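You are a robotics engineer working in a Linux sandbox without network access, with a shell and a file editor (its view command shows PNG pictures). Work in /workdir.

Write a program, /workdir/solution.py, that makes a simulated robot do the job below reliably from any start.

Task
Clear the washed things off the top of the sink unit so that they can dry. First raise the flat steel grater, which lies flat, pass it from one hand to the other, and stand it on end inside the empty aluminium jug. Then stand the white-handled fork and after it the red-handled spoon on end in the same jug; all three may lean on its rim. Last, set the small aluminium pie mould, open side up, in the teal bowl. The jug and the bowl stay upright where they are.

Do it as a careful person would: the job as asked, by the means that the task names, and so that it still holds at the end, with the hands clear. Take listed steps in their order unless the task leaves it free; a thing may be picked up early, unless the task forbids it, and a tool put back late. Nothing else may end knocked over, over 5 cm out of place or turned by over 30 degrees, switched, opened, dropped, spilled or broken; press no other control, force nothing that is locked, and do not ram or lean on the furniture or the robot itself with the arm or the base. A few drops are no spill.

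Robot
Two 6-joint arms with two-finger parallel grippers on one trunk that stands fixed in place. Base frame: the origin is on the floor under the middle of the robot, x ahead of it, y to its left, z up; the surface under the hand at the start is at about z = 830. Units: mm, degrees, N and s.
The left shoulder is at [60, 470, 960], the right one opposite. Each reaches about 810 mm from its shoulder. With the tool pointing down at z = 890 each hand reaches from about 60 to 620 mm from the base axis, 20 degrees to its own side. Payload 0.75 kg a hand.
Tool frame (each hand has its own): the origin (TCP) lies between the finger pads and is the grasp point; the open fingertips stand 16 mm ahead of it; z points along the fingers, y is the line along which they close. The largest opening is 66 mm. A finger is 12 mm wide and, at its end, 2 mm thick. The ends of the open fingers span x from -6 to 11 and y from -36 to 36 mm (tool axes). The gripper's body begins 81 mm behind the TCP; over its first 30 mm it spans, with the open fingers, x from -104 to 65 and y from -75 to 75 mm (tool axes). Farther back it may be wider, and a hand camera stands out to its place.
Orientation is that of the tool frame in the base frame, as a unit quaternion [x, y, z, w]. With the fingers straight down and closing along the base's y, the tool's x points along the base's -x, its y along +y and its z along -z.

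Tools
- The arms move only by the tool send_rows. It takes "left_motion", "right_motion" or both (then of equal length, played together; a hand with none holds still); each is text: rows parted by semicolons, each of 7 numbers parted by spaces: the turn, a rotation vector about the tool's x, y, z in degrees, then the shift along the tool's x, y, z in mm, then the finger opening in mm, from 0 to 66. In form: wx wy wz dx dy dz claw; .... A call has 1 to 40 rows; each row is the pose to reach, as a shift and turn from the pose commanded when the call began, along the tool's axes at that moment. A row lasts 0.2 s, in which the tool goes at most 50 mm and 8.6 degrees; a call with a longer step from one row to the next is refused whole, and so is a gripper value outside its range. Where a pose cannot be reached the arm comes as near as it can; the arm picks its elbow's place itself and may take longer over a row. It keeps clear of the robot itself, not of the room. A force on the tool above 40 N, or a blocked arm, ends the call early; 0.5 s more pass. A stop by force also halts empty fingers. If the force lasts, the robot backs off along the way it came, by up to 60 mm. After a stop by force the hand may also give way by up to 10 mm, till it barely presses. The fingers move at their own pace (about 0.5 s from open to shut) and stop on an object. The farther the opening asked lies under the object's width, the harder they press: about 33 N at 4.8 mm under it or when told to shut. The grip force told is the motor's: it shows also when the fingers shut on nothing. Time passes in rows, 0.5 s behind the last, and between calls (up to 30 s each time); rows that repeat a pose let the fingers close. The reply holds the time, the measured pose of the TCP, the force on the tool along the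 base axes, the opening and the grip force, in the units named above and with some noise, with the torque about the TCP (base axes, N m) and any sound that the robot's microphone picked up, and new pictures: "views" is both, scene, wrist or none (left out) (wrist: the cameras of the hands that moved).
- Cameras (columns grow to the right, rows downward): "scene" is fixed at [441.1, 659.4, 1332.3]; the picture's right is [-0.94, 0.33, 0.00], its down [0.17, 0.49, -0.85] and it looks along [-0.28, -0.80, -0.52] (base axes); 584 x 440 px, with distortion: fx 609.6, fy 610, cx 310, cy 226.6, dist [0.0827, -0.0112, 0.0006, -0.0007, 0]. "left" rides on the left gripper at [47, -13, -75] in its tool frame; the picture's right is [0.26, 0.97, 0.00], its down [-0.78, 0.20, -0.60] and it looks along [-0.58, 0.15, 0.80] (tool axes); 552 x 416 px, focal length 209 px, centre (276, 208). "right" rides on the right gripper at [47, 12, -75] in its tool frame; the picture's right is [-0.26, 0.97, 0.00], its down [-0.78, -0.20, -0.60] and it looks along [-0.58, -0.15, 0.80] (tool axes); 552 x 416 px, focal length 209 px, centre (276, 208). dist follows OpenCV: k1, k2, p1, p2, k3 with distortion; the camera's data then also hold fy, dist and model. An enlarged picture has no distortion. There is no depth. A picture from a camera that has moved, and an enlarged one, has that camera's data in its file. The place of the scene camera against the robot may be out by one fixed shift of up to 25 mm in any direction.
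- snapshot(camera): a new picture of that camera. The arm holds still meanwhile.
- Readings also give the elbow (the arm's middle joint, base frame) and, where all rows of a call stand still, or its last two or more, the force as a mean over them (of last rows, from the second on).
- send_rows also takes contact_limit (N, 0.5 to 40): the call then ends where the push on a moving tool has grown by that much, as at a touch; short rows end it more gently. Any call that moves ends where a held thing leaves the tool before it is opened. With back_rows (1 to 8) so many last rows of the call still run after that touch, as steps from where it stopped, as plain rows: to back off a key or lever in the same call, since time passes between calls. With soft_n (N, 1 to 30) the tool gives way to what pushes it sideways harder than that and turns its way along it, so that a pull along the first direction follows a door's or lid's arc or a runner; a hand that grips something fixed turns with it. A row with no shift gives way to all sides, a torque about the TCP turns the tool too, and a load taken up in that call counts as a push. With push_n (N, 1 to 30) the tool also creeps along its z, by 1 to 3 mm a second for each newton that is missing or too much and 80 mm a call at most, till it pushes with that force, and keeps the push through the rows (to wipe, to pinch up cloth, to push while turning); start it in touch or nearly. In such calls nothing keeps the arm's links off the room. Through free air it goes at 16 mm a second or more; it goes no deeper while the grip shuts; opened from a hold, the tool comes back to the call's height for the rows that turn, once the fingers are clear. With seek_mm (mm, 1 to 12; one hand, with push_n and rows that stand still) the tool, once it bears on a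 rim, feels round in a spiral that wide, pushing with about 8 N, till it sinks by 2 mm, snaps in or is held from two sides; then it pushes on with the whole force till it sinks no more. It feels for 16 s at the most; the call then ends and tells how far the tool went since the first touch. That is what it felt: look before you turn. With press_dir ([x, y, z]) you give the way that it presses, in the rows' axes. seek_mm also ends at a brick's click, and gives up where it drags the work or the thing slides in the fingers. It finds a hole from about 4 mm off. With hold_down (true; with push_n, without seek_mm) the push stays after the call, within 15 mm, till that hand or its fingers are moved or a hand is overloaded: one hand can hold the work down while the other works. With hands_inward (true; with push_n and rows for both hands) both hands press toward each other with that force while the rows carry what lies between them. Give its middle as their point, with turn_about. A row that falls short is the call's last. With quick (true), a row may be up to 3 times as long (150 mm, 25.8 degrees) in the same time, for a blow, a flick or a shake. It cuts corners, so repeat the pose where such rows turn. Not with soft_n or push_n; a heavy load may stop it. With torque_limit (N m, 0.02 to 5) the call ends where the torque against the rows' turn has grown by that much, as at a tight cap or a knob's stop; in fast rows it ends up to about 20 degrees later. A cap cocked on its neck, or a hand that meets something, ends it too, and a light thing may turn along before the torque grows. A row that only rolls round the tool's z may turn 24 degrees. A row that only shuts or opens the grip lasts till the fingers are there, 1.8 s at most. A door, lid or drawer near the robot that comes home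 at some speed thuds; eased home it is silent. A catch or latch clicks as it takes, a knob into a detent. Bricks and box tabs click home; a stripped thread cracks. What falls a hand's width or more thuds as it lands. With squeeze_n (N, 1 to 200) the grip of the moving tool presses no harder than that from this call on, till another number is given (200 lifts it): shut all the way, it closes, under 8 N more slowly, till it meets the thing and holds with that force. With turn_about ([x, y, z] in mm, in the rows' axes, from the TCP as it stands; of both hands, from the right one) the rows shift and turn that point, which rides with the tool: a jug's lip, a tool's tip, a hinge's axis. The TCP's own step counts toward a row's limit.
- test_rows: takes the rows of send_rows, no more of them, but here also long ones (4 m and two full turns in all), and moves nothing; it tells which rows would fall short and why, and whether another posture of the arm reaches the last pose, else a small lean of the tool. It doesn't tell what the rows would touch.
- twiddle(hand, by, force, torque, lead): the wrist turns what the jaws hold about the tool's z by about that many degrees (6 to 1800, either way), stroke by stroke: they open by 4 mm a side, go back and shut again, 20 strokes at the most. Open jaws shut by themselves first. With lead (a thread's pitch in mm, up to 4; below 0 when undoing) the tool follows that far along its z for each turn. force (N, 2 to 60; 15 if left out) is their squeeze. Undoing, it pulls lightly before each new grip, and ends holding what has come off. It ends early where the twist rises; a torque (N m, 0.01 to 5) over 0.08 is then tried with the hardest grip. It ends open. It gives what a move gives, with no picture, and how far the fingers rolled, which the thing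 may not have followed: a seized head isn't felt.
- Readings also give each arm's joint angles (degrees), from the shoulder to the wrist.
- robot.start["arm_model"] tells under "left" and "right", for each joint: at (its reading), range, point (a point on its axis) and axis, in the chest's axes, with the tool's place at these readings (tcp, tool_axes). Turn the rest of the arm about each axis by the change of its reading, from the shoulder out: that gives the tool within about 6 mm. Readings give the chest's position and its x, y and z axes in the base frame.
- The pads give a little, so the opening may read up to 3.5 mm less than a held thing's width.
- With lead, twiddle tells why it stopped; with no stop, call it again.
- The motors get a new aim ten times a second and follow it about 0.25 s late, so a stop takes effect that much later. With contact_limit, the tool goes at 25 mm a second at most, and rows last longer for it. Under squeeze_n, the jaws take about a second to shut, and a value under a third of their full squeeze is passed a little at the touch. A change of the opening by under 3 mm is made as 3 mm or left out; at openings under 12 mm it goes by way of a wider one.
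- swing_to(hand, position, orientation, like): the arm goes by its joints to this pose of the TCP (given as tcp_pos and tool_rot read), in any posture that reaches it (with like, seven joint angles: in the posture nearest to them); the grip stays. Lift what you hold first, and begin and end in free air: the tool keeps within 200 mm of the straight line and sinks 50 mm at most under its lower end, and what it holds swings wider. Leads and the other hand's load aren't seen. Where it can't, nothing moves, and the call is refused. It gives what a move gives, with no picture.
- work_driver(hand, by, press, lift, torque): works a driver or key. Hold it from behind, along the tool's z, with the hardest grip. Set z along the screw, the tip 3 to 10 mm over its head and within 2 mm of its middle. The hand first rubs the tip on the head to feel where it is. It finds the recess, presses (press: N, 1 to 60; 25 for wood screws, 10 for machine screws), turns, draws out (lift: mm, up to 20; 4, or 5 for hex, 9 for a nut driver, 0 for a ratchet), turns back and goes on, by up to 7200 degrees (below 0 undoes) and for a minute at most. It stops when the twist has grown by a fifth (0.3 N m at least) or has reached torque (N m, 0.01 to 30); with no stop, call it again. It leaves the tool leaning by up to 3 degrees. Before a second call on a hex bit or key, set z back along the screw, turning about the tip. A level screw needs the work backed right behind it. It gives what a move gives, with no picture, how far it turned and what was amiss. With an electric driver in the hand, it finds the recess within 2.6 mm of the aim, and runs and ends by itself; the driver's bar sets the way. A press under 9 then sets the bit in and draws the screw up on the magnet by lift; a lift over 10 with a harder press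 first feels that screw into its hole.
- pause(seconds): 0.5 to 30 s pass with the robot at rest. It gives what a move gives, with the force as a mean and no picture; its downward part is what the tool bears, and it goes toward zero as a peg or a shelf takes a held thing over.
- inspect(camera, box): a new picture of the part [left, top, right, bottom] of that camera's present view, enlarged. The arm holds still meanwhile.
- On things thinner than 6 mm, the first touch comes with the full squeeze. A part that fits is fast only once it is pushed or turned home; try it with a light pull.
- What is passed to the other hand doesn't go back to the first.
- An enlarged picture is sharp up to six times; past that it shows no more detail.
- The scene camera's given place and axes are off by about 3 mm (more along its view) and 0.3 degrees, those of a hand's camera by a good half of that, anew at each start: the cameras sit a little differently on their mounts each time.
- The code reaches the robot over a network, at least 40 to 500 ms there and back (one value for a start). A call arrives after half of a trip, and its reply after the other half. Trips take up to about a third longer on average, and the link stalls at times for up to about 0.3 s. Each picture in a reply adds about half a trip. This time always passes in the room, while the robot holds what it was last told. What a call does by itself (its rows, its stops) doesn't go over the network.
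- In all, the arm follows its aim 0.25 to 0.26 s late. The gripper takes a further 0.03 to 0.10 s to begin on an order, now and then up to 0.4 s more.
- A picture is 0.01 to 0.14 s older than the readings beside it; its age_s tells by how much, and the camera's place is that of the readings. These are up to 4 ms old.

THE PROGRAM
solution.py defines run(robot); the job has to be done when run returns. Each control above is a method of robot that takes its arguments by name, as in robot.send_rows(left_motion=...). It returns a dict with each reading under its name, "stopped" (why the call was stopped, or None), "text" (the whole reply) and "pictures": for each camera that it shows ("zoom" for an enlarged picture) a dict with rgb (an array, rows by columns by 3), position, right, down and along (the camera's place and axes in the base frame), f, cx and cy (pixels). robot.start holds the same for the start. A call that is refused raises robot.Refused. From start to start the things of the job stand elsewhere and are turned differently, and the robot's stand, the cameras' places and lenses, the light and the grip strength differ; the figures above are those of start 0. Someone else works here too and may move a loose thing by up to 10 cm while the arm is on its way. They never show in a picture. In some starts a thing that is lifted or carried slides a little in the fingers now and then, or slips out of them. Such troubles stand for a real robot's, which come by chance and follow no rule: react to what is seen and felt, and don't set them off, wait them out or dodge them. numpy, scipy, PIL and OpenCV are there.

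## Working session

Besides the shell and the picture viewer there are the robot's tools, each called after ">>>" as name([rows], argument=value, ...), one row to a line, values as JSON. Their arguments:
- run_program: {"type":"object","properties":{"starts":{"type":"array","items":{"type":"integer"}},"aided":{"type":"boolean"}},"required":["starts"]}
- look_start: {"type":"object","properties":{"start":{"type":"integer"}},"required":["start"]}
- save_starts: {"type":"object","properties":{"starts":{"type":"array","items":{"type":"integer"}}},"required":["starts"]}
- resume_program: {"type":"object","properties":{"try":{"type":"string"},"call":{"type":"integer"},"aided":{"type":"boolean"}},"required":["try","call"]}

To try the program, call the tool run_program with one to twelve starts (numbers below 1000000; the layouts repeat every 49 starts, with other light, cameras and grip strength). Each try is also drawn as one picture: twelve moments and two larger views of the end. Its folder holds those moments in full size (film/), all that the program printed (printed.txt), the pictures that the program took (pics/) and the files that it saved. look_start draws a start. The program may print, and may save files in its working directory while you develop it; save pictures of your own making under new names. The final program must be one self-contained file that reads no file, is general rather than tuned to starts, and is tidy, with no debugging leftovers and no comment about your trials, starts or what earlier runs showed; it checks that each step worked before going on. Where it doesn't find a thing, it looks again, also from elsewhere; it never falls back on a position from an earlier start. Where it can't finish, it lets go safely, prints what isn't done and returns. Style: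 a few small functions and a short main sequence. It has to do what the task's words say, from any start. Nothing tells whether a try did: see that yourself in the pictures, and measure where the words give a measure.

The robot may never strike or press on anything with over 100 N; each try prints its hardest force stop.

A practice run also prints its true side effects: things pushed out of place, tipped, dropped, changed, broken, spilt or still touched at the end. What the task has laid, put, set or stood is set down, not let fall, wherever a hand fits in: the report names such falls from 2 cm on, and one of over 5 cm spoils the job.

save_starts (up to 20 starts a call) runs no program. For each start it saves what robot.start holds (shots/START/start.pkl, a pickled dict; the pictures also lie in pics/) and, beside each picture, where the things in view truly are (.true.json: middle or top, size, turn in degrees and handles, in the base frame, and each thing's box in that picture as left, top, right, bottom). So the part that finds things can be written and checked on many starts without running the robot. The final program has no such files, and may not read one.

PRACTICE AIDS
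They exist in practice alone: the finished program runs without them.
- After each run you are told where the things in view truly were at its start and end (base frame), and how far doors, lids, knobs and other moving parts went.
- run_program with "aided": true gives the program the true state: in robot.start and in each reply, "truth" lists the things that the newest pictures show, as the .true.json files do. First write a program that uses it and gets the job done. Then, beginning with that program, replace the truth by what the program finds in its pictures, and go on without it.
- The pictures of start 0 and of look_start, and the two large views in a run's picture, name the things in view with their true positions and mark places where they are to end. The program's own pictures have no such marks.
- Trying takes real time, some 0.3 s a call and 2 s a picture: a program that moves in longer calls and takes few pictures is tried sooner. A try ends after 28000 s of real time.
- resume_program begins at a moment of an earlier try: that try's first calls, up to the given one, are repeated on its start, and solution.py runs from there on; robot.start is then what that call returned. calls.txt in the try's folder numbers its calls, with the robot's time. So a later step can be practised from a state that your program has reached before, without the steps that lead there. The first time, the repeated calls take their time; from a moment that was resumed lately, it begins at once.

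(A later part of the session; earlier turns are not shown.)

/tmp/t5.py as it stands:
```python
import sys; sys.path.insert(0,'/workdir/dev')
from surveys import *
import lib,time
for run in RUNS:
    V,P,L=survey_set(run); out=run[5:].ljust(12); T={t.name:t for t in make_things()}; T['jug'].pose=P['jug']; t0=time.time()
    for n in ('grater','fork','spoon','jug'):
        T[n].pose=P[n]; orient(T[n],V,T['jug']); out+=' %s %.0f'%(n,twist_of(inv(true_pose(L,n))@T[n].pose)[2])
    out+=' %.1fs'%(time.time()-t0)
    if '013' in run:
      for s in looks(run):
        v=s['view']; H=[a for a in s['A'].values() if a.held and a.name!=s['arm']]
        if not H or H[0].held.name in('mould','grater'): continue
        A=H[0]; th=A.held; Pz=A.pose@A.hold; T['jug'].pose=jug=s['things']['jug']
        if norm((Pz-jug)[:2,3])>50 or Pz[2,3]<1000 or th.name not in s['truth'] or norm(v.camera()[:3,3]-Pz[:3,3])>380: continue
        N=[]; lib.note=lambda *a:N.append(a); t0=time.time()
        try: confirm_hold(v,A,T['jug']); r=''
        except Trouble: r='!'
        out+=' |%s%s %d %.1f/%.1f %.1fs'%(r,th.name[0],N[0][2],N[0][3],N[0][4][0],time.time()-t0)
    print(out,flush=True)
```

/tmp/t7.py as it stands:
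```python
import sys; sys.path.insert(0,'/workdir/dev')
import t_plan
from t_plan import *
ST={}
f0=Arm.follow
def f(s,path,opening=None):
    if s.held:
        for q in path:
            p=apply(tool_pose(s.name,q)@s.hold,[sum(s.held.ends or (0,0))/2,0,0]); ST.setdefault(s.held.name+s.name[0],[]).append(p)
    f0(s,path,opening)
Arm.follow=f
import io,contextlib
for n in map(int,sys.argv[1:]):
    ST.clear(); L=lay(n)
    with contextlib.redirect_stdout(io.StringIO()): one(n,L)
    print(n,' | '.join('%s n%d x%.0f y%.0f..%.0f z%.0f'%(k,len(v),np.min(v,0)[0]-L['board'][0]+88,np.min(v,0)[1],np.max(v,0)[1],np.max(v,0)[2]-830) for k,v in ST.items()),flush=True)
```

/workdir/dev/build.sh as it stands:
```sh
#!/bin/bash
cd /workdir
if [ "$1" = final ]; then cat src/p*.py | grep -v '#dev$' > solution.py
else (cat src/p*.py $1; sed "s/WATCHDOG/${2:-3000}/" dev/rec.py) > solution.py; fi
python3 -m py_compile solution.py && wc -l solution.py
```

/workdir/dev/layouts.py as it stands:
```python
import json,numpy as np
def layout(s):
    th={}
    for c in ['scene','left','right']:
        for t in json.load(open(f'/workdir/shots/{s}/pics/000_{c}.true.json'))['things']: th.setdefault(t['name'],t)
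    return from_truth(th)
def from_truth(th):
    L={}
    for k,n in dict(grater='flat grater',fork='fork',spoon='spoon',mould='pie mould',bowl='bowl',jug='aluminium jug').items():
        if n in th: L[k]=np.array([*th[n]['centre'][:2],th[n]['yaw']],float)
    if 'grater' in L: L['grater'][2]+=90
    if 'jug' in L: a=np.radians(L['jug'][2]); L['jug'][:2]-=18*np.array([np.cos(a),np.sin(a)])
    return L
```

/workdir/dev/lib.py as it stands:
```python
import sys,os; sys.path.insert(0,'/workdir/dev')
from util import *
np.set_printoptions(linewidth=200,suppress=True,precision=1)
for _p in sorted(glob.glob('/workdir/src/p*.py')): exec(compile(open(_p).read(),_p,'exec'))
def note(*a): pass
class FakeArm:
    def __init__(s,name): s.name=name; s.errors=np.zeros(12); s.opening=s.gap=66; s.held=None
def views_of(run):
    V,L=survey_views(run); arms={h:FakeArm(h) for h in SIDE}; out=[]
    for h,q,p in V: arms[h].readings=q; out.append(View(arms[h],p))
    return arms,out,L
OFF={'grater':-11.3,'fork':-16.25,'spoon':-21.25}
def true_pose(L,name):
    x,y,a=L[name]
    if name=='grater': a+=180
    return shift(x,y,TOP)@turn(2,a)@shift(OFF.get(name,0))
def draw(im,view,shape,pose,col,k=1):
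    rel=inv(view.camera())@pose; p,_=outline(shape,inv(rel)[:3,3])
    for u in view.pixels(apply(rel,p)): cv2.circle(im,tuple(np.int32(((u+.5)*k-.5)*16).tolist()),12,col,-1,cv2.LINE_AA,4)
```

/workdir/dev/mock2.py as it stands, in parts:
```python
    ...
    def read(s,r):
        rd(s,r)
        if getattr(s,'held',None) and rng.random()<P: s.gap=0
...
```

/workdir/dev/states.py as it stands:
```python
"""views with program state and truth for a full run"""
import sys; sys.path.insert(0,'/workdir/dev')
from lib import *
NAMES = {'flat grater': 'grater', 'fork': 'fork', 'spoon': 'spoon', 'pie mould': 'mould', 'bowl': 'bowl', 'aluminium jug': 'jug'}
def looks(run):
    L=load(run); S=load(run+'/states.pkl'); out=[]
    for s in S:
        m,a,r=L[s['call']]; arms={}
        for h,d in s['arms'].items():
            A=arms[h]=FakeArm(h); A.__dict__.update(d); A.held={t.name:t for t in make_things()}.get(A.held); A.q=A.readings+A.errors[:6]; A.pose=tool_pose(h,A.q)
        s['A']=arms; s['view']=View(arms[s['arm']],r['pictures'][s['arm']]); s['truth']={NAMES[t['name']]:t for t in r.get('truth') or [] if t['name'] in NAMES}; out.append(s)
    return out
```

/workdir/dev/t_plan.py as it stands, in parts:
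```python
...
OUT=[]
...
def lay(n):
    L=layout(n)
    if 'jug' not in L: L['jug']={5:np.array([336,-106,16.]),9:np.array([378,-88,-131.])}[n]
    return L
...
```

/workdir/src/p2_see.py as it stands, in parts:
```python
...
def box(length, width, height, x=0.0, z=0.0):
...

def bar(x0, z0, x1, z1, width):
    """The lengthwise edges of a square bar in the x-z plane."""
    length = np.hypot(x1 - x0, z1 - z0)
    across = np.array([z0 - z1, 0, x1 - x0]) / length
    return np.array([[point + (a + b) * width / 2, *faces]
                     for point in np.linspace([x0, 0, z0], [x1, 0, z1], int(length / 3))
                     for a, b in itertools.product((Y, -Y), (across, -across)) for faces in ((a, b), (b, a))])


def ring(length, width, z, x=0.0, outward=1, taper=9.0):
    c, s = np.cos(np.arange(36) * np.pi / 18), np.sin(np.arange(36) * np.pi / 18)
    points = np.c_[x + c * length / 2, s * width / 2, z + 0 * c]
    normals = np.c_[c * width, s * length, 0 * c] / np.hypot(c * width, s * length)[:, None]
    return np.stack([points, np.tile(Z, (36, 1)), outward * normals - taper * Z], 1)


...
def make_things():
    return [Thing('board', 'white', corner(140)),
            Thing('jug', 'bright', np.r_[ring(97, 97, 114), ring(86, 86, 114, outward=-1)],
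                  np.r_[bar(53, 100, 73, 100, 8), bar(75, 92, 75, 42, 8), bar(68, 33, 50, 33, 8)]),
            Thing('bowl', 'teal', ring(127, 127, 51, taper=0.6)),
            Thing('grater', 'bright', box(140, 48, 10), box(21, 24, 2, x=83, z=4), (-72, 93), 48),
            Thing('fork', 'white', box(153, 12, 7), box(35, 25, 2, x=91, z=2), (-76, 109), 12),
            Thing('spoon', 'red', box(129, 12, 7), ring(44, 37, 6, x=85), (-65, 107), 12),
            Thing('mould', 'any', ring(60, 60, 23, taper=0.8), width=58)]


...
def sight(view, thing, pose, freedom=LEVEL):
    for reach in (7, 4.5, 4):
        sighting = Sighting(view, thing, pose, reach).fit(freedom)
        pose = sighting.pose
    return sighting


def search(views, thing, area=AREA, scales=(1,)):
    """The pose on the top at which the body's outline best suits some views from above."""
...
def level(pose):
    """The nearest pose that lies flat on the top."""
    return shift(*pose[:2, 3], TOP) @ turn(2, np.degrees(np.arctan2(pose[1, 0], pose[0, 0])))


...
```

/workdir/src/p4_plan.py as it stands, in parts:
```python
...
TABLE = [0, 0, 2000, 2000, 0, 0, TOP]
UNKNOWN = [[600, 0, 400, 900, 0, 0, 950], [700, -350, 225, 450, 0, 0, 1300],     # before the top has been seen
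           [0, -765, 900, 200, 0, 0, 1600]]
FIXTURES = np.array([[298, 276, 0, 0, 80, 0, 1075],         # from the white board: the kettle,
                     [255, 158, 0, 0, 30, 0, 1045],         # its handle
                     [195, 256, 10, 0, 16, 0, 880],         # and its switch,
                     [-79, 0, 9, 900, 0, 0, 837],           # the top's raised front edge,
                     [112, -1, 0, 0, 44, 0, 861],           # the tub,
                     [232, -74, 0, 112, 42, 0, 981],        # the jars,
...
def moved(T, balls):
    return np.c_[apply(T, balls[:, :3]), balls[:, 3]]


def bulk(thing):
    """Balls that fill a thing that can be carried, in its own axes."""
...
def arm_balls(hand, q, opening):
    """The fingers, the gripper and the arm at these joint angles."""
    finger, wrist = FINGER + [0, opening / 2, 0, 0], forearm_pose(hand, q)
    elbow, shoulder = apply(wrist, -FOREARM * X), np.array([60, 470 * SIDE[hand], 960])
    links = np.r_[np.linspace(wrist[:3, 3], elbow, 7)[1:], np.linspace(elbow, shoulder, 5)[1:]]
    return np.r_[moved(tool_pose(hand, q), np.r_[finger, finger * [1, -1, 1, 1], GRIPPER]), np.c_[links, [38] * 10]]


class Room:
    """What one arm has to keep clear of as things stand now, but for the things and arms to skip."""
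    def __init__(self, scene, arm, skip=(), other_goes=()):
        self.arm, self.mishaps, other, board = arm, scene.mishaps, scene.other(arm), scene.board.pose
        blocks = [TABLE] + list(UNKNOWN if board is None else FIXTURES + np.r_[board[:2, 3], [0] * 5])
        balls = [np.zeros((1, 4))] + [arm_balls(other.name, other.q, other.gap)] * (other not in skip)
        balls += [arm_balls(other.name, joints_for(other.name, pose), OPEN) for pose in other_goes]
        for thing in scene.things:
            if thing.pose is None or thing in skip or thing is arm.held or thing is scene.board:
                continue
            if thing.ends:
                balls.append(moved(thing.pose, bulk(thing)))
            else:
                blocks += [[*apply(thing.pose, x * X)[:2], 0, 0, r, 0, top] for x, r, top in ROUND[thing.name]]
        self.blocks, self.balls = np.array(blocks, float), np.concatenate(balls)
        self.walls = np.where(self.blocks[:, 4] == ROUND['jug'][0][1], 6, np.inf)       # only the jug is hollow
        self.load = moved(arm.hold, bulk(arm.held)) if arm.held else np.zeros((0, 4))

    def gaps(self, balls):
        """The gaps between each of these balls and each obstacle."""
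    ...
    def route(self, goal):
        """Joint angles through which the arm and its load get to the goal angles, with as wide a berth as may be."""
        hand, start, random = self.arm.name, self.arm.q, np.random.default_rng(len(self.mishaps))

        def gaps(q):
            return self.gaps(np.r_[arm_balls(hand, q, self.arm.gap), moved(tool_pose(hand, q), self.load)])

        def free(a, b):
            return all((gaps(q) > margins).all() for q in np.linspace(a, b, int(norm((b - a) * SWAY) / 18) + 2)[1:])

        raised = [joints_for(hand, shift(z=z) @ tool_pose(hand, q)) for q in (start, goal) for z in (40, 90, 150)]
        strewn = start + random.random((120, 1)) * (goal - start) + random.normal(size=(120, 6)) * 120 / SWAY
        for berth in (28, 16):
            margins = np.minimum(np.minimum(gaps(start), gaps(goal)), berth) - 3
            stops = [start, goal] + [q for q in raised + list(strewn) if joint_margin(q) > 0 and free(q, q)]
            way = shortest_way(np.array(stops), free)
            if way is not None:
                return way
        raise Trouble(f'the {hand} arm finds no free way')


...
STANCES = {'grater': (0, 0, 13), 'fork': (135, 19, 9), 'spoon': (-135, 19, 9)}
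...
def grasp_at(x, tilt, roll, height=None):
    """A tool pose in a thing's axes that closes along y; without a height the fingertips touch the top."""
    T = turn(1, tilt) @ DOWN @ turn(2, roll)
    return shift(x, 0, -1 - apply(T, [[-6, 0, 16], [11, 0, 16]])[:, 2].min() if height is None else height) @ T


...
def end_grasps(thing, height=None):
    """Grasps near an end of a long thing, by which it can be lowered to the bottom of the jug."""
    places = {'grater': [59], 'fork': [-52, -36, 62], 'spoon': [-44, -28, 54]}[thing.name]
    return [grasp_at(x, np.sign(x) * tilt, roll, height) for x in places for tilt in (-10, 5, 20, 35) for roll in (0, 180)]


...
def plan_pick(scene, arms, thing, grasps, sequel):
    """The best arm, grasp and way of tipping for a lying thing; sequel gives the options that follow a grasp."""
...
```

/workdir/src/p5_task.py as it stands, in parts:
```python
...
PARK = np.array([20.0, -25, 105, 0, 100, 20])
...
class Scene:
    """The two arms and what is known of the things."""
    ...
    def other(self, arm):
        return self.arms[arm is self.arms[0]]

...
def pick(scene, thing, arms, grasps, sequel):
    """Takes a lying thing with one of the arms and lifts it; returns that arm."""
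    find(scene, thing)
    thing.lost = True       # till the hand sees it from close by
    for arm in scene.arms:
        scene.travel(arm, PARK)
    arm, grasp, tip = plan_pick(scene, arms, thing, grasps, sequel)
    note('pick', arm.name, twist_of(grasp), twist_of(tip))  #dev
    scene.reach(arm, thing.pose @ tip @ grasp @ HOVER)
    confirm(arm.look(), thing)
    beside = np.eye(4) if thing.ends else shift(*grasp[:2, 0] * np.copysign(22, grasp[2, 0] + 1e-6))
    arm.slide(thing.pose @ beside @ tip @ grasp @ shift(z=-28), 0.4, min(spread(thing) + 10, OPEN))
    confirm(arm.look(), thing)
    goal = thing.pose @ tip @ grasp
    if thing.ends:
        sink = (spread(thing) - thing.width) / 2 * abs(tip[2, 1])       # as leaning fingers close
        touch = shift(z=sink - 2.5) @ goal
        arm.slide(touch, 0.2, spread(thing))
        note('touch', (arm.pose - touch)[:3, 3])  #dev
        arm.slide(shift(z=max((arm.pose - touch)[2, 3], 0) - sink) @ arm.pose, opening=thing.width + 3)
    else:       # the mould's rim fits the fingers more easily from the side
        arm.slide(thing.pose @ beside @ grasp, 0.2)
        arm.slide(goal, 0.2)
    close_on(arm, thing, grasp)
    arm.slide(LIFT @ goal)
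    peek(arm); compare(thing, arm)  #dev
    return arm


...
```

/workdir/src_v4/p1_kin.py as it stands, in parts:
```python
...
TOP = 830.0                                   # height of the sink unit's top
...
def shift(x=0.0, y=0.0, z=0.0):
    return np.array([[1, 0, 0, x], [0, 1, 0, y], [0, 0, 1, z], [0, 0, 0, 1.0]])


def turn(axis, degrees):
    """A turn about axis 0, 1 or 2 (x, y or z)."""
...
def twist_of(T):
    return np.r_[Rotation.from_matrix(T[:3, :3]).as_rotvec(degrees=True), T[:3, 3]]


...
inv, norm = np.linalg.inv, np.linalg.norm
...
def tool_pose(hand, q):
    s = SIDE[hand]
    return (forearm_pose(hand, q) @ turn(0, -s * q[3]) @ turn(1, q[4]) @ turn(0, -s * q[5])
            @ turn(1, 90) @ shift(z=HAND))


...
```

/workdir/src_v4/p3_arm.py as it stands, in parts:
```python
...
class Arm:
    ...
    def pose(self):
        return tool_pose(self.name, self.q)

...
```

```bash
cd /workdir; python3 - <<'EOF'
p='src/p2_see.py'; s=open(p).read()
a=s.index('def bar('); b=s.index('def ring(')
s=s[:a]+'''def rod(x0, z0, x1, z1, width=9.0, height=9.0):
    """The lengthwise edges of a rounded bar in the x-z plane."""
    length, samples = np.hypot(x1 - x0, z1 - z0), []
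    axes, half = np.array([Y, [(z0 - z1) / length, 0, (x1 - x0) / length]]), np.array([width, height]) / 2
    for angle in np.arange(16)[1::2] * np.pi / 8:
        a, out, b = (np.array([np.cos(angle + k * np.pi / 8), np.sin(angle + k * np.pi / 8)]) for k in (-1, 0, 1))
        line = np.linspace([x0, 0, z0], [x1, 0, z1], int(6 + length / 12)) + half ** 2 * out @ axes / norm(half * out)
        samples += [[point, first @ axes, second @ axes] for point in line for first, second in ((a, b), (b, a))]
    return np.array(samples)


def handle(length):
    ends = box(length, 11, 7)
    return np.r_[rod(4 - length / 2, 3.5, length / 2 - 4, 3.5, 12.6, 7.5), ends[ends[:, 1:, 0].any(1)]]


'''+s[b:]
s=s.replace("np.r_[bar(53, 100, 73, 100, 8), bar(75, 92, 75, 42, 8), bar(68, 33, 50, 33, 8)]","np.r_[rod(53, 100, 73, 100), rod(75, 92, 75, 42), rod(68, 33, 50, 33)]")
s=s.replace("box(153, 12, 7)","handle(153)").replace("box(129, 12, 7)","handle(129)")
open(p,'w').write(s)

p='src/p4_plan.py'; s=open(p).read()
s=s.replace('''        def gaps(q):
            return self.gaps(np.r_[arm_balls(hand, q, self.arm.gap), moved(tool_pose(hand, q), self.load)])
''','''        def gaps(q):
            load = moved(tool_pose(hand, q), self.load)
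            bounds = [load[:, 0].mean() - self.front - 45, TOP + 360 - load[:, 2].mean()] if low else []
            return np.r_[self.gaps(np.r_[arm_balls(hand, q, self.arm.gap), load]).ravel(), bounds]
''')
s=s.replace('''        for berth in (28, 16):
''','''        for berth, low in [(28, True), (16, True)] * len(self.load[:1]) + [(28, False), (16, False)]:
''')
s=s.replace('''with as wide a berth as may be."""''','''with as wide a berth as may be.

        As far as it can be, a load is carried low and over the top, where it can be taken up again should it slip.
        """''')
s=s.replace('''        self.walls = ''','''        self.front = self.blocks[4 % len(self.blocks), 0]\n        self.walls = ''')
open(p,'w').write(s)
EOF
cat > /tmp/t9.py <<'EOF'
import sys,re; sys.path.insert(0,'/workdir/dev')
from states import *
for run in sorted(glob.glob('runs/01[34]_*')):
    log=open(run+'/log.txt').read(); C={int(c):(n,z) for c,n,z in re.findall(r'\[(\d+) t\d+\] confirm (fork|spoon) .*, (\S+)\]',log)}; out=run[5:]
    for s in looks(run):
        if s['call'] in C:
            n,z=C[s['call']]; T={t.name:t for t in make_things()}; P=s['things'][n]; t=s['truth'].get(n)
            if not t: continue
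            S=sight(s['view'],T[n],P); e=(inv(true_pose({n:(*t['centre'][:2],t['yaw'])},n))@level(S.pose))[:2,3]
            out+=' |%s q%.0f p%.0f z%s>%.0f e%.0f,%.0f'%(n[0],S.quality*10,S.pinned*10,z,S.pose[2,3]-TOP,*e)
    print(out,flush=True)
EOF
export OMP_NUM_THREADS=1; python3 /tmp/t5.py > /tmp/pa.txt 2>&1 & python3 /tmp/t9.py; wait; cat /tmp/pa.txt
```

```text
013_start10 |f q10 p10 z-0.8>-1 e9,-4 |f q10 p9 z-0.1>1 e9,-4 |s q10 p10 z0.5>1 e-0,3 |s q10 p10 z-0.5>0 e-0,3
013_start12 |f q10 p10 z-1.6>-0 e-2,-6 |f q10 p10 z-1.3>0 e-2,-5 |s q10 p10 z-4.9>-4 e-3,-1 |s q10 p10 z-4.8>-4 e-3,-0
013_start13 |f q10 p7 z1.2>2 e0,-2 |f q10 p6 z0.1>2 e1,-2 |s q10 p10 z-2.1>-2 e3,-0 |s q10 p10 z-2.4>-1 e3,0
013_start14 |f q10 p9 z0.2>1 e2,3 |f q10 p8 z-0.5>1 e1,2 |s q10 p10 z-22.3>-8 e-7,2 |s q8 p8 z-15.4>-11 e-19,2 |s q5 p0 z-0.7>-0 e-25,0 |s q10 p10 z-1.4>-1 e1,1 |s q10 p10 z-1.5>-1 e0,1
013_start16 |f q10 p10 z0.4>1 e-6,2 |f q10 p10 z-0.4>2 e-6,2 |s q10 p8 z-22.4>-1 e7,3 |s q10 p7 z-10.6>-4 e8,3
013_start6 |f q10 p7 z0.2>1 e5,5 |f q10 p7 z-0.5>1 e5,5 |s q10 p10 z-4.3>-4 e-4,-6 |s q10 p10 z-3.1>-2 e-4,-5 |s q10 p8 z-0.3>0 e-9,-4 |s q10 p7 z-0.2>-0 e-9,-4
013_start7 |f q10 p7 z-0.6>-0 e-2,-7 |f q10 p7 z-7.2>-1 e-2,-7 |s q10 p10 z0.8>1 e7,5 |s q10 p10 z-0.3>0 e7,4
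013_start9 |f q10 p10 z-5.5>0 e4,7 |f q10 p10 z-4.8>0 e4,6 |s q10 p10 z-1.2>-1 e5,-3 |s q10 p10 z-2.2>-1 e6,-3
014_start0 |f q10 p10 z-4.0>-4 e13,-2 |f q10 p10 z-2.8>-2 e13,-2 |s q10 p10 z-0.2>0 e-7,1 |s q10 p10 z-0.8>-0 e-7,0
014_start1 |f q10 p7 z0.4>1 e-1,-1 |f q10 p6 z-0.4>1 e-1,-1 |s q10 p10 z-2.4>-2 e1,2 |s q10 p10 z-1.5>0 e2,1
014_start11 |f q10 p10 z-2.5>-2 e-0,-5 |f q10 p10 z-1.7>-1 e-1,-5 |s q10 p10 z-2.2>-2 e1,2 |s q10 p10 z-2.6>-2 e1,1
014_start17 |f q10 p7 z0.0>1 e2,-4 |f q10 p6 z-0.9>0 e2,-4 |s q10 p10 z-0.1>0 e3,-5 |s q10 p10 z-1.3>1 e2,-5
014_start20 |f q10 p10 z0.2>1 e-6,2 |f q10 p10 z-2.2>0 e-6,1 |s q10 p10 z-9.9>-9 e-6,-4 |s q10 p10 z-7.4>-7 e-5,-4
014_start3 |f q10 p7 z0.5>1 e-0,-4 |f q0 p0 z0.0>0 e-25,-88 |f q10 p7 z0.5>1 e-1,-4 |f q10 p6 z-0.4>1 e-1,-5 |s q10 p10 z-0.4>-0 e4,2 |s q10 p10 z-1.0>-0 e4,2
014_start30 |f q10 p10 z-1.2>-1 e-2,1 |f q10 p10 z-1.5>-1 e-2,2 |s q10 p10 z-4.0>-0 e-3,2 |s q10 p10 z-3.0>-2 e-5,2
014_start34 |f q10 p10 z1.1>2 e3,2 |f q10 p10 z-0.3>0 e3,2 |s q10 p8 z-25.8>-1 e2,4 |s q0 p0 z0.0>0 e-13,14 |s q10 p8 z-23.4>-1 e2,4 |s q0 p0 z0.0>0 e-12,12 |s q10 p8 z-21.5>-1 e2,4 |s q6 p0 z-19.7>-6 e-11,6
014_start4 |f q10 p10 z3.7>4 e-3,1 |f q0 p0 z0.0>0 e38,-90 |f q10 p10 z-0.2>0 e-4,-1 |f q10 p10 z-1.0>0 e-6,-2 |s q10 p10 z-3.7>-1 e2,-0 |s q10 p10 z-2.5>-1 e5,-0
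014_start5 |f q10 p10 z-1.1>-0 e7,-4 |f q10 p10 z-1.7>-0 e8,-3 |s q10 p10 z-4.2>-4 e1,6 |s q0 p0 z0.0>0 e-2,-26 |s q10 p7 z-1.5>-1 e-1,7 |s q10 p7 z-16.8>-2 e-2,7
014_start6 |f q10 p10 z-0.1>0 e3,5 |f q10 p10 z-1.8>-1 e4,5 |s q10 p10 z-4.9>-4 e-4,-5 |s q10 p10 z-3.1>-2 e-3,-5
014_start8 |f q10 p10 z-2.1>-0 e1,1 |f q9 p10 z-3.4>2 e7,1 |s q10 p10 z-6.4>-5 e-8,1 |s q10 p10 z-4.6>-3 e-8,2
009_start0   grater -0 fork -0 spoon 0 jug 2 1.2s
009_start1   grater -0 fork -0 spoon -1 jug -2 1.2s
009_start2   grater 0 fork 0 spoon 0 jug 1 1.4s
012_start3   grater 0 fork 1 spoon 0 jug -1 1.2s
012_start4   grater -0 fork -0 spoon -1 jug -1 1.3s
012_start5   grater -1 fork -0 spoon -1 jug -0 1.4s
012_start8   grater -0 fork 0 spoon -1 jug -3 1.2s
013_start10  grater 1 fork 2 spoon 1 jug -1 1.3s |f 0 3.5/3.5 1.7s |s 0 6.7/6.7 0.7s
013_start12  grater -0 fork -0 spoon 0 jug 2 1.4s |f 0 3.5/3.5 1.4s |s 0 7.1/7.1 0.7s
013_start13  grater -0 fork -0 spoon 0 jug 2 1.2s |f 0 3.1/3.1 1.3s |s 0 6.6/6.6 0.7s
013_start14  grater -0 fork 1 spoon -0 jug 1 1.4s |f 0 6.3/6.3 1.3s |s 0 6.1/6.1 0.7s
013_start16  grater 1 fork 1 spoon 1 jug -1 1.3s |f 0 5.8/5.8 1.6s |s 0 6.3/6.3 0.7s
013_start6   grater 1 fork 1 spoon 1 jug 0 1.4s |f 0 3.5/3.5 1.5s |s -4 6.7/5.5 1.1s |!s -14 6.4/1.3 0.6s |!s -14 6.1/3.0 0.7s |!s -14 6.1/3.0 0.7s |!s -14 6.1/2.6 0.7s |!s -14 6.2/3.6 0.7s |!s -14 7.0/3.3 0.6s
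013_start7   grater 1 fork 1 spoon 1 jug 1 1.2s |f -2 4.0/3.8 1.8s |s 0 6.1/6.1 0.8s
013_start9   grater -0 fork -0 spoon -1 jug 2 1.2s |f 4 2.8/1.5 1.1s |s 0 7.3/7.3 0.8s
```

```bash
cd /workdir; cat > /tmp/t10.py <<'EOF'
import sys,re; sys.path.insert(0,'/workdir/dev')
from states import *
R=[]
for run in sorted(glob.glob('runs/01[34]_*')):
    log=open(run+'/log.txt').read(); LK={s['call']:s for s in looks(run)}
    for c,n,tz,rest in re.findall(r'\[(\d+) t\d+\] confirm (fork|spoon|grater) .*\n.*\n.* touch .*, (\S+)\]\n(.*\n.*\n)',log):
        s=LK[int(c)]; T={t.name:t for t in make_things()}; S=sight(s['view'],T[n],s['things'][n]); m=re.search(r'gap \S+ (\S+)\n.*tilt (\d+) .*est-true .*, (\S+)\]',rest)
        if m: R.append((S.pose[2,3]-TOP,float(tz),run[5:],n,s['arm'],*m.groups()))
for r in sorted(R)[:16]+sorted(R)[-8:]: print('z %.1f touch %.1f'%r[:2],*r[2:])
print(np.corrcoef([r[0] for r in R],[r[1] for r in R])[0,1],len(R))
EOF
python3 /tmp/t10.py
```

```text
z -6.8 touch 1.5 014_start20 spoon right 10.9 3 -0.9
z -6.4 touch 3.9 014_start34 spoon right 10.9 16 2.3
z -5.9 touch 3.8 014_start6 grater left 46.9 89 0.1
z -5.5 touch 2.4 014_start17 grater left 47.1 89 -0.6
z -5.5 touch 4.1 014_start11 grater left 46.8 89 1.4
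z -4.4 touch 5.5 014_start30 grater left 46.8 88 6.9
z -4.3 touch 3.7 013_start16 spoon right 11.2 1 5.1
z -3.6 touch 1.6 013_start12 spoon right 10.8 5 0.1
z -3.5 touch 4.3 014_start1 grater left 47.0 89 1.5
z -3.4 touch 4.3 014_start8 spoon right 10.8 13 4.6
z -3.1 touch 5.1 013_start14 grater left 46.9 89 1.6
z -2.1 touch 3.7 014_start6 spoon right 10.8 1 4.2
z -2.1 touch 2.6 014_start0 grater left 46.8 89 0.2
z -2.1 touch 3.6 014_start5 spoon right 11.0 19 -0.6
z -2.0 touch 4.7 014_start0 fork left 10.8 1 3.9
z -1.9 touch 4.7 014_start30 spoon right 10.9 1 5.9
z 1.6 touch 3.0 013_start16 grater left 47.0 89 0.8
z 1.8 touch 2.8 014_start34 grater left 46.9 90 -0.9
z 1.8 touch 2.4 014_start20 grater left 46.9 90 -2.0
z 2.0 touch 2.8 013_start16 fork left 10.9 1 2.7
z 2.3 touch 2.6 013_start13 grater left 47.0 90 -0.0
z 2.4 touch 3.6 013_start12 grater left 46.9 89 0.4
z 3.0 touch 4.0 013_start9 grater left 47.0 89 1.9
z 3.1 touch 4.9 014_start3 grater left 47.0 89 3.0
-0.003283605546727464 60
```

```bash
cd /workdir; python3 - <<'EOF'
p='src/p4_plan.py'; s=open(p).read()
s=s.replace("        self.front = self.blocks[4 % len(self.blocks), 0]\n","")
s=s.replace("load[:, 0].mean() - self.front - 45,","load[:, 0].mean() - self.board[0, 3] + 45,")
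s=s.replace('''        self.arm, self.mishaps, other, board = arm, scene.mishaps, scene.other(arm), scene.board.pose
        blocks = [TABLE] + list(UNKNOWN if board is None else FIXTURES + np.r_[board[:2, 3], [0] * 5])
''','''        self.arm, self.mishaps, self.board, other = arm, scene.mishaps, scene.board.pose, scene.other(arm)
        blocks = [TABLE] + list(UNKNOWN if self.board is None else FIXTURES + np.r_[self.board[:2, 3], [0] * 5])
''')
open(p,'w').write(s)
p='src/p5_task.py'; s=open(p).read()
s=s.replace("shift(z=sink - 2.5)","shift(z=sink - 4)")
open(p,'w').write(s)
EOF
sed -i "s/    print(n,' | '.join(/    print(n,' '.join(o for o in OUT if o[0] in '<!'),' | '.join(/" /tmp/t7.py
export OMP_NUM_THREADS=1; time ( (timeout 560 python3 /tmp/t7.py 0 2 4 6 8 10 12 14 16 18 > /tmp/pa.txt 2>&1 &) ; timeout 560 python3 /tmp/t7.py 20 22 24 26 28 30 32 34 36 38 > /tmp/pb.txt 2>&1); sleep 10; cat /tmp/pa.txt /tmp/pb.txt | sed -E 's/ y-?[0-9]+\.\.-?[0-9]+//g'
```

```text
0 <3/45,1s> <4/14,1s> graterl n49 x93 z181 | graterr n86 x109 z328 | forkl n96 x121 z274 | spoonr n116 x108 z297 | mouldr n62 x62 z79
2 <3/22,1s> graterl n51 x102 z180 | graterr n62 x92 z306 | forkl n124 x82 z234 | spoonr n126 x89 z324 | mouldr n70 x86 z83
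4 <3/24,1s> graterl n49 x84 z211 | graterr n63 x96 z230 | forkl n100 x60 z324 | spoonr n129 x55 z275 | mouldr n61 x59 z90
6 <3/22,0s> graterl n49 x95 z181 | graterr n69 x110 z296 | forkl n120 x126 z260 | spoonr n98 x120 z246 | mouldr n66 x59 z90
8 <3/22,0s> <3/38,0s> <None/19,0s> graterl n51 x102 z180 | graterr n69 x115 z242 | forkl n100 x81 z274 | spoonr n124 x76 z290 | mouldr n67 x79 z87
10 <3/42,1s> <3/22,0s> graterl n49 x95 z181 | graterr n69 x110 z296 | forkl n106 x134 z300 | spoonr n125 x128 z270 | mouldr n126 x63 z90
12 <None/20,0s> <3/17,0s> graterl n49 x84 z202 | graterr n59 x110 z223 | forkl n106 x74 z278 | spoonr n122 x86 z300 | mouldr n68 x83 z89
14 <3/20,0s> <3/28,1s> graterl n54 x105 z220 | graterr n135 x87 z256 | forkl n120 x95 z315 | spoonr n111 x76 z257 | mouldr n72 x72 z90
16 <None/24,1s> <3/35,0s> graterl n53 x88 z181 | graterr n136 x74 z253 | forkl n104 x80 z298 | spoonr n123 x126 z266 | mouldr n88 x60 z86
18 <5/15,1s> graterl n54 x108 z190 | graterr n152 x104 z264 | forkl n127 x109 z234 | spoonr n115 x49 z324 | mouldr n101 x74 z89
20  graterl n55 x98 z220 | graterr n137 x85 z260 | forkl n118 x118 z301 | spoonr n101 x86 z234 | mouldr n68 x88 z90
22 <3/24,0s> <5/13,0s> <3/47,1s> <3/18,0s> graterl n61 x108 z183 | graterr n152 x102 z273 | forkl n102 x129 z274 | spoonr n126 x126 z330 | mouldr n92 x68 z74
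24 <3/13,0s> <3/22,1s> graterl n53 x88 z181 | graterr n142 x108 z263 | forkl n109 x79 z274 | spoonr n124 x80 z293 | mouldr n75 x77 z89
26  graterl n49 x84 z202 | graterr n69 x110 z295 | forkl n148 x81 z324 | spoonr n108 x87 z252 | mouldr n77 x117 z90
28 <3/45,1s> <3/28,0s> graterl n49 x92 z180 | graterr n69 x110 z296 | forkl n104 x108 z288 | spoonr n98 x103 z248 | mouldr n68 x79 z86
30 <4/17,1s> graterl n48 x99 z180 | graterr n63 x74 z264 | forkl n119 x148 z284 | spoonr n113 x92 z268 | mouldr n75 x74 z90
32 <3/17,0s> graterl n48 x99 z180 | graterr n64 x75 z264 | forkl n98 x160 z324 | spoonr n109 x90 z301 | mouldr n82 x70 z87
34 <3/22,0s> <None/19,0s> graterl n51 x102 z180 | graterr n69 x112 z241 | forkl n100 x77 z324 | spoonr n124 x72 z299 | mouldr n75 x71 z75
36 <3/21,0s> <3/26,0s> graterl n52 x108 z181 | graterr n98 x111 z272 | forkl n119 x86 z255 | spoonr n99 x81 z244 | mouldr n59 x82 z83
38 <3/23,1s> graterl n51 x102 z180 | graterr n75 x102 z307 | forkl n120 x85 z260 | spoonr n133 x85 z321 | mouldr n61 x73 z90
real	1m48.632s
user	1m46.318s
sys	0m0.111s
```

```bash
cd /workdir; dev/build.sh; export OMP_NUM_THREADS=1; (SLIP=0.04 timeout 300 python3 dev/mock2.py 3 20 | tail -12) & FAIL=bowl timeout 300 python3 dev/mock2.py 1 | tail; timeout 300 python3 dev/mock2.py 2 | tail; wait
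cat > dev/t_moved.py <<'EOF'
"""plannability of picks after random moves: t_moved.py first last"""
import sys; sys.path.insert(0,'/workdir/dev')
from t_plan import *
import lib
rng=np.random.default_rng(int(sys.argv[1]))
for n in range(int(sys.argv[1]),int(sys.argv[2])+1):
    L=lay(n); L['board']=np.array([L['grater'][0]-120,L['grater'][1]-339,0]); out=[]
    for name in ('grater','fork','spoon','mould'):
      for rep in range(3):
        sc=Scene(R)
        for a in sc.arms: a.readings=PARK.copy()
        for t in sc.things: t.pose,t.lost=true_pose(L,t.name),False
        for t in (sc.grater,sc.fork,sc.spoon):
            if t.name==name: break
            s,f,l=STANCES[t.name]; t.pose=shift(*sc.jug.pose[:2,3],TOP+4)@turn(2,s)@shift(f)@turn(1,l)@turn(1,-90)@shift(-t.ends[0],0,-4)
        t=getattr(sc,name); room=Room(sc,sc.arms[0],[t,sc.arms[1]])
        for k in range(200):
            a,d=rng.uniform(0,6.28),rng.uniform(25,100); P=shift(d*np.cos(a),d*np.sin(a))@t.pose@turn(2,rng.normal()*12)
            B=moved(P,bulk(t)); g=room.gaps(B+[0,0,3,0])[:,1:].min()
            if g>8 and B[:,0].min()>L['board'][0]-60: break
        t.pose=P; OUT.clear()
        try:
            if name=='grater': plan_pick(sc,sc.arms[:1],t,[grasp_at(*how) for how in itertools.product((-48,-35,-15,5),(-15,0,10,20,30),(0,180))],meetings)
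            elif name=='mould': plan_pick(sc,sc.arms[1:],t,[turn(2,angle)@grasp_at(0,tilt,0,26) for angle in range(0,360,20) for tilt in (-15,0,15)],nests)
            else: plan_pick(sc,sc.arms,t,end_grasps(t),stands)
            out.append(OUT[-1])
        except Trouble: out.append('!!%s(%.0f,%.0f,%.0f gap%.0f jug %.0f,%.0f)'%(name,*(P[:2,3]-L['board'][:2]),twist_of(P)[2],g,*(sc.jug.pose[:2,3]-L['board'][:2])))
    print(n,' '.join(out),flush=True)
EOF
nohup nice timeout 2400 python3 dev/t_moved.py 0 38 > /tmp/moved.txt 2>&1 &
sleep 40; cat /tmp/moved.txt
```

```text
1098 solution.py
Trouble: mock confirm
Trouble: mock confirm
Trouble: mock confirm
Trouble: mock confirm
Trouble: mock confirm
Trouble: mock confirm
Not put away: mould
1 calls 133 21s
Trouble: the fork slipped out of the left hand
Trouble: the spoon slipped out of the right hand
All put away.
3 calls 107 17s
Trouble: the fork slipped out of the left hand
All put away.
20 calls 136 19s
All put away.
2 calls 118 14s
0 tg0 tg0 tg0 tf1 tf1 tf1 ts2 ts1 ts1 tm0 tm0 tm0
1 tg0 tg3 tg6 tf1 tf1 tf2 ts57 ts50 ts44 tm0 tm0 tm0
2 tg0 tg3 tg0 tf0 tf0 tf0 ts30 ts8 ts15 tm0 tm0 tm0
3 tg0 tg0 tg1 tf1 tf1 tf1 ts4 !!spoon(72,135,-5 gap19 jug 25,214) ts2 tm0 tm0 tm0
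4 tg0 tg0 tg0 tf1 tf1 tf1 ts7 !!spoon(44,126,22 gap11 jug -7,177) ts23 tm0 tm0 tm0
5 tg3 tg56 tg1 tf0 tf0 tf0 ts21 ts51 ts47 tm0 tm0 tm0
```

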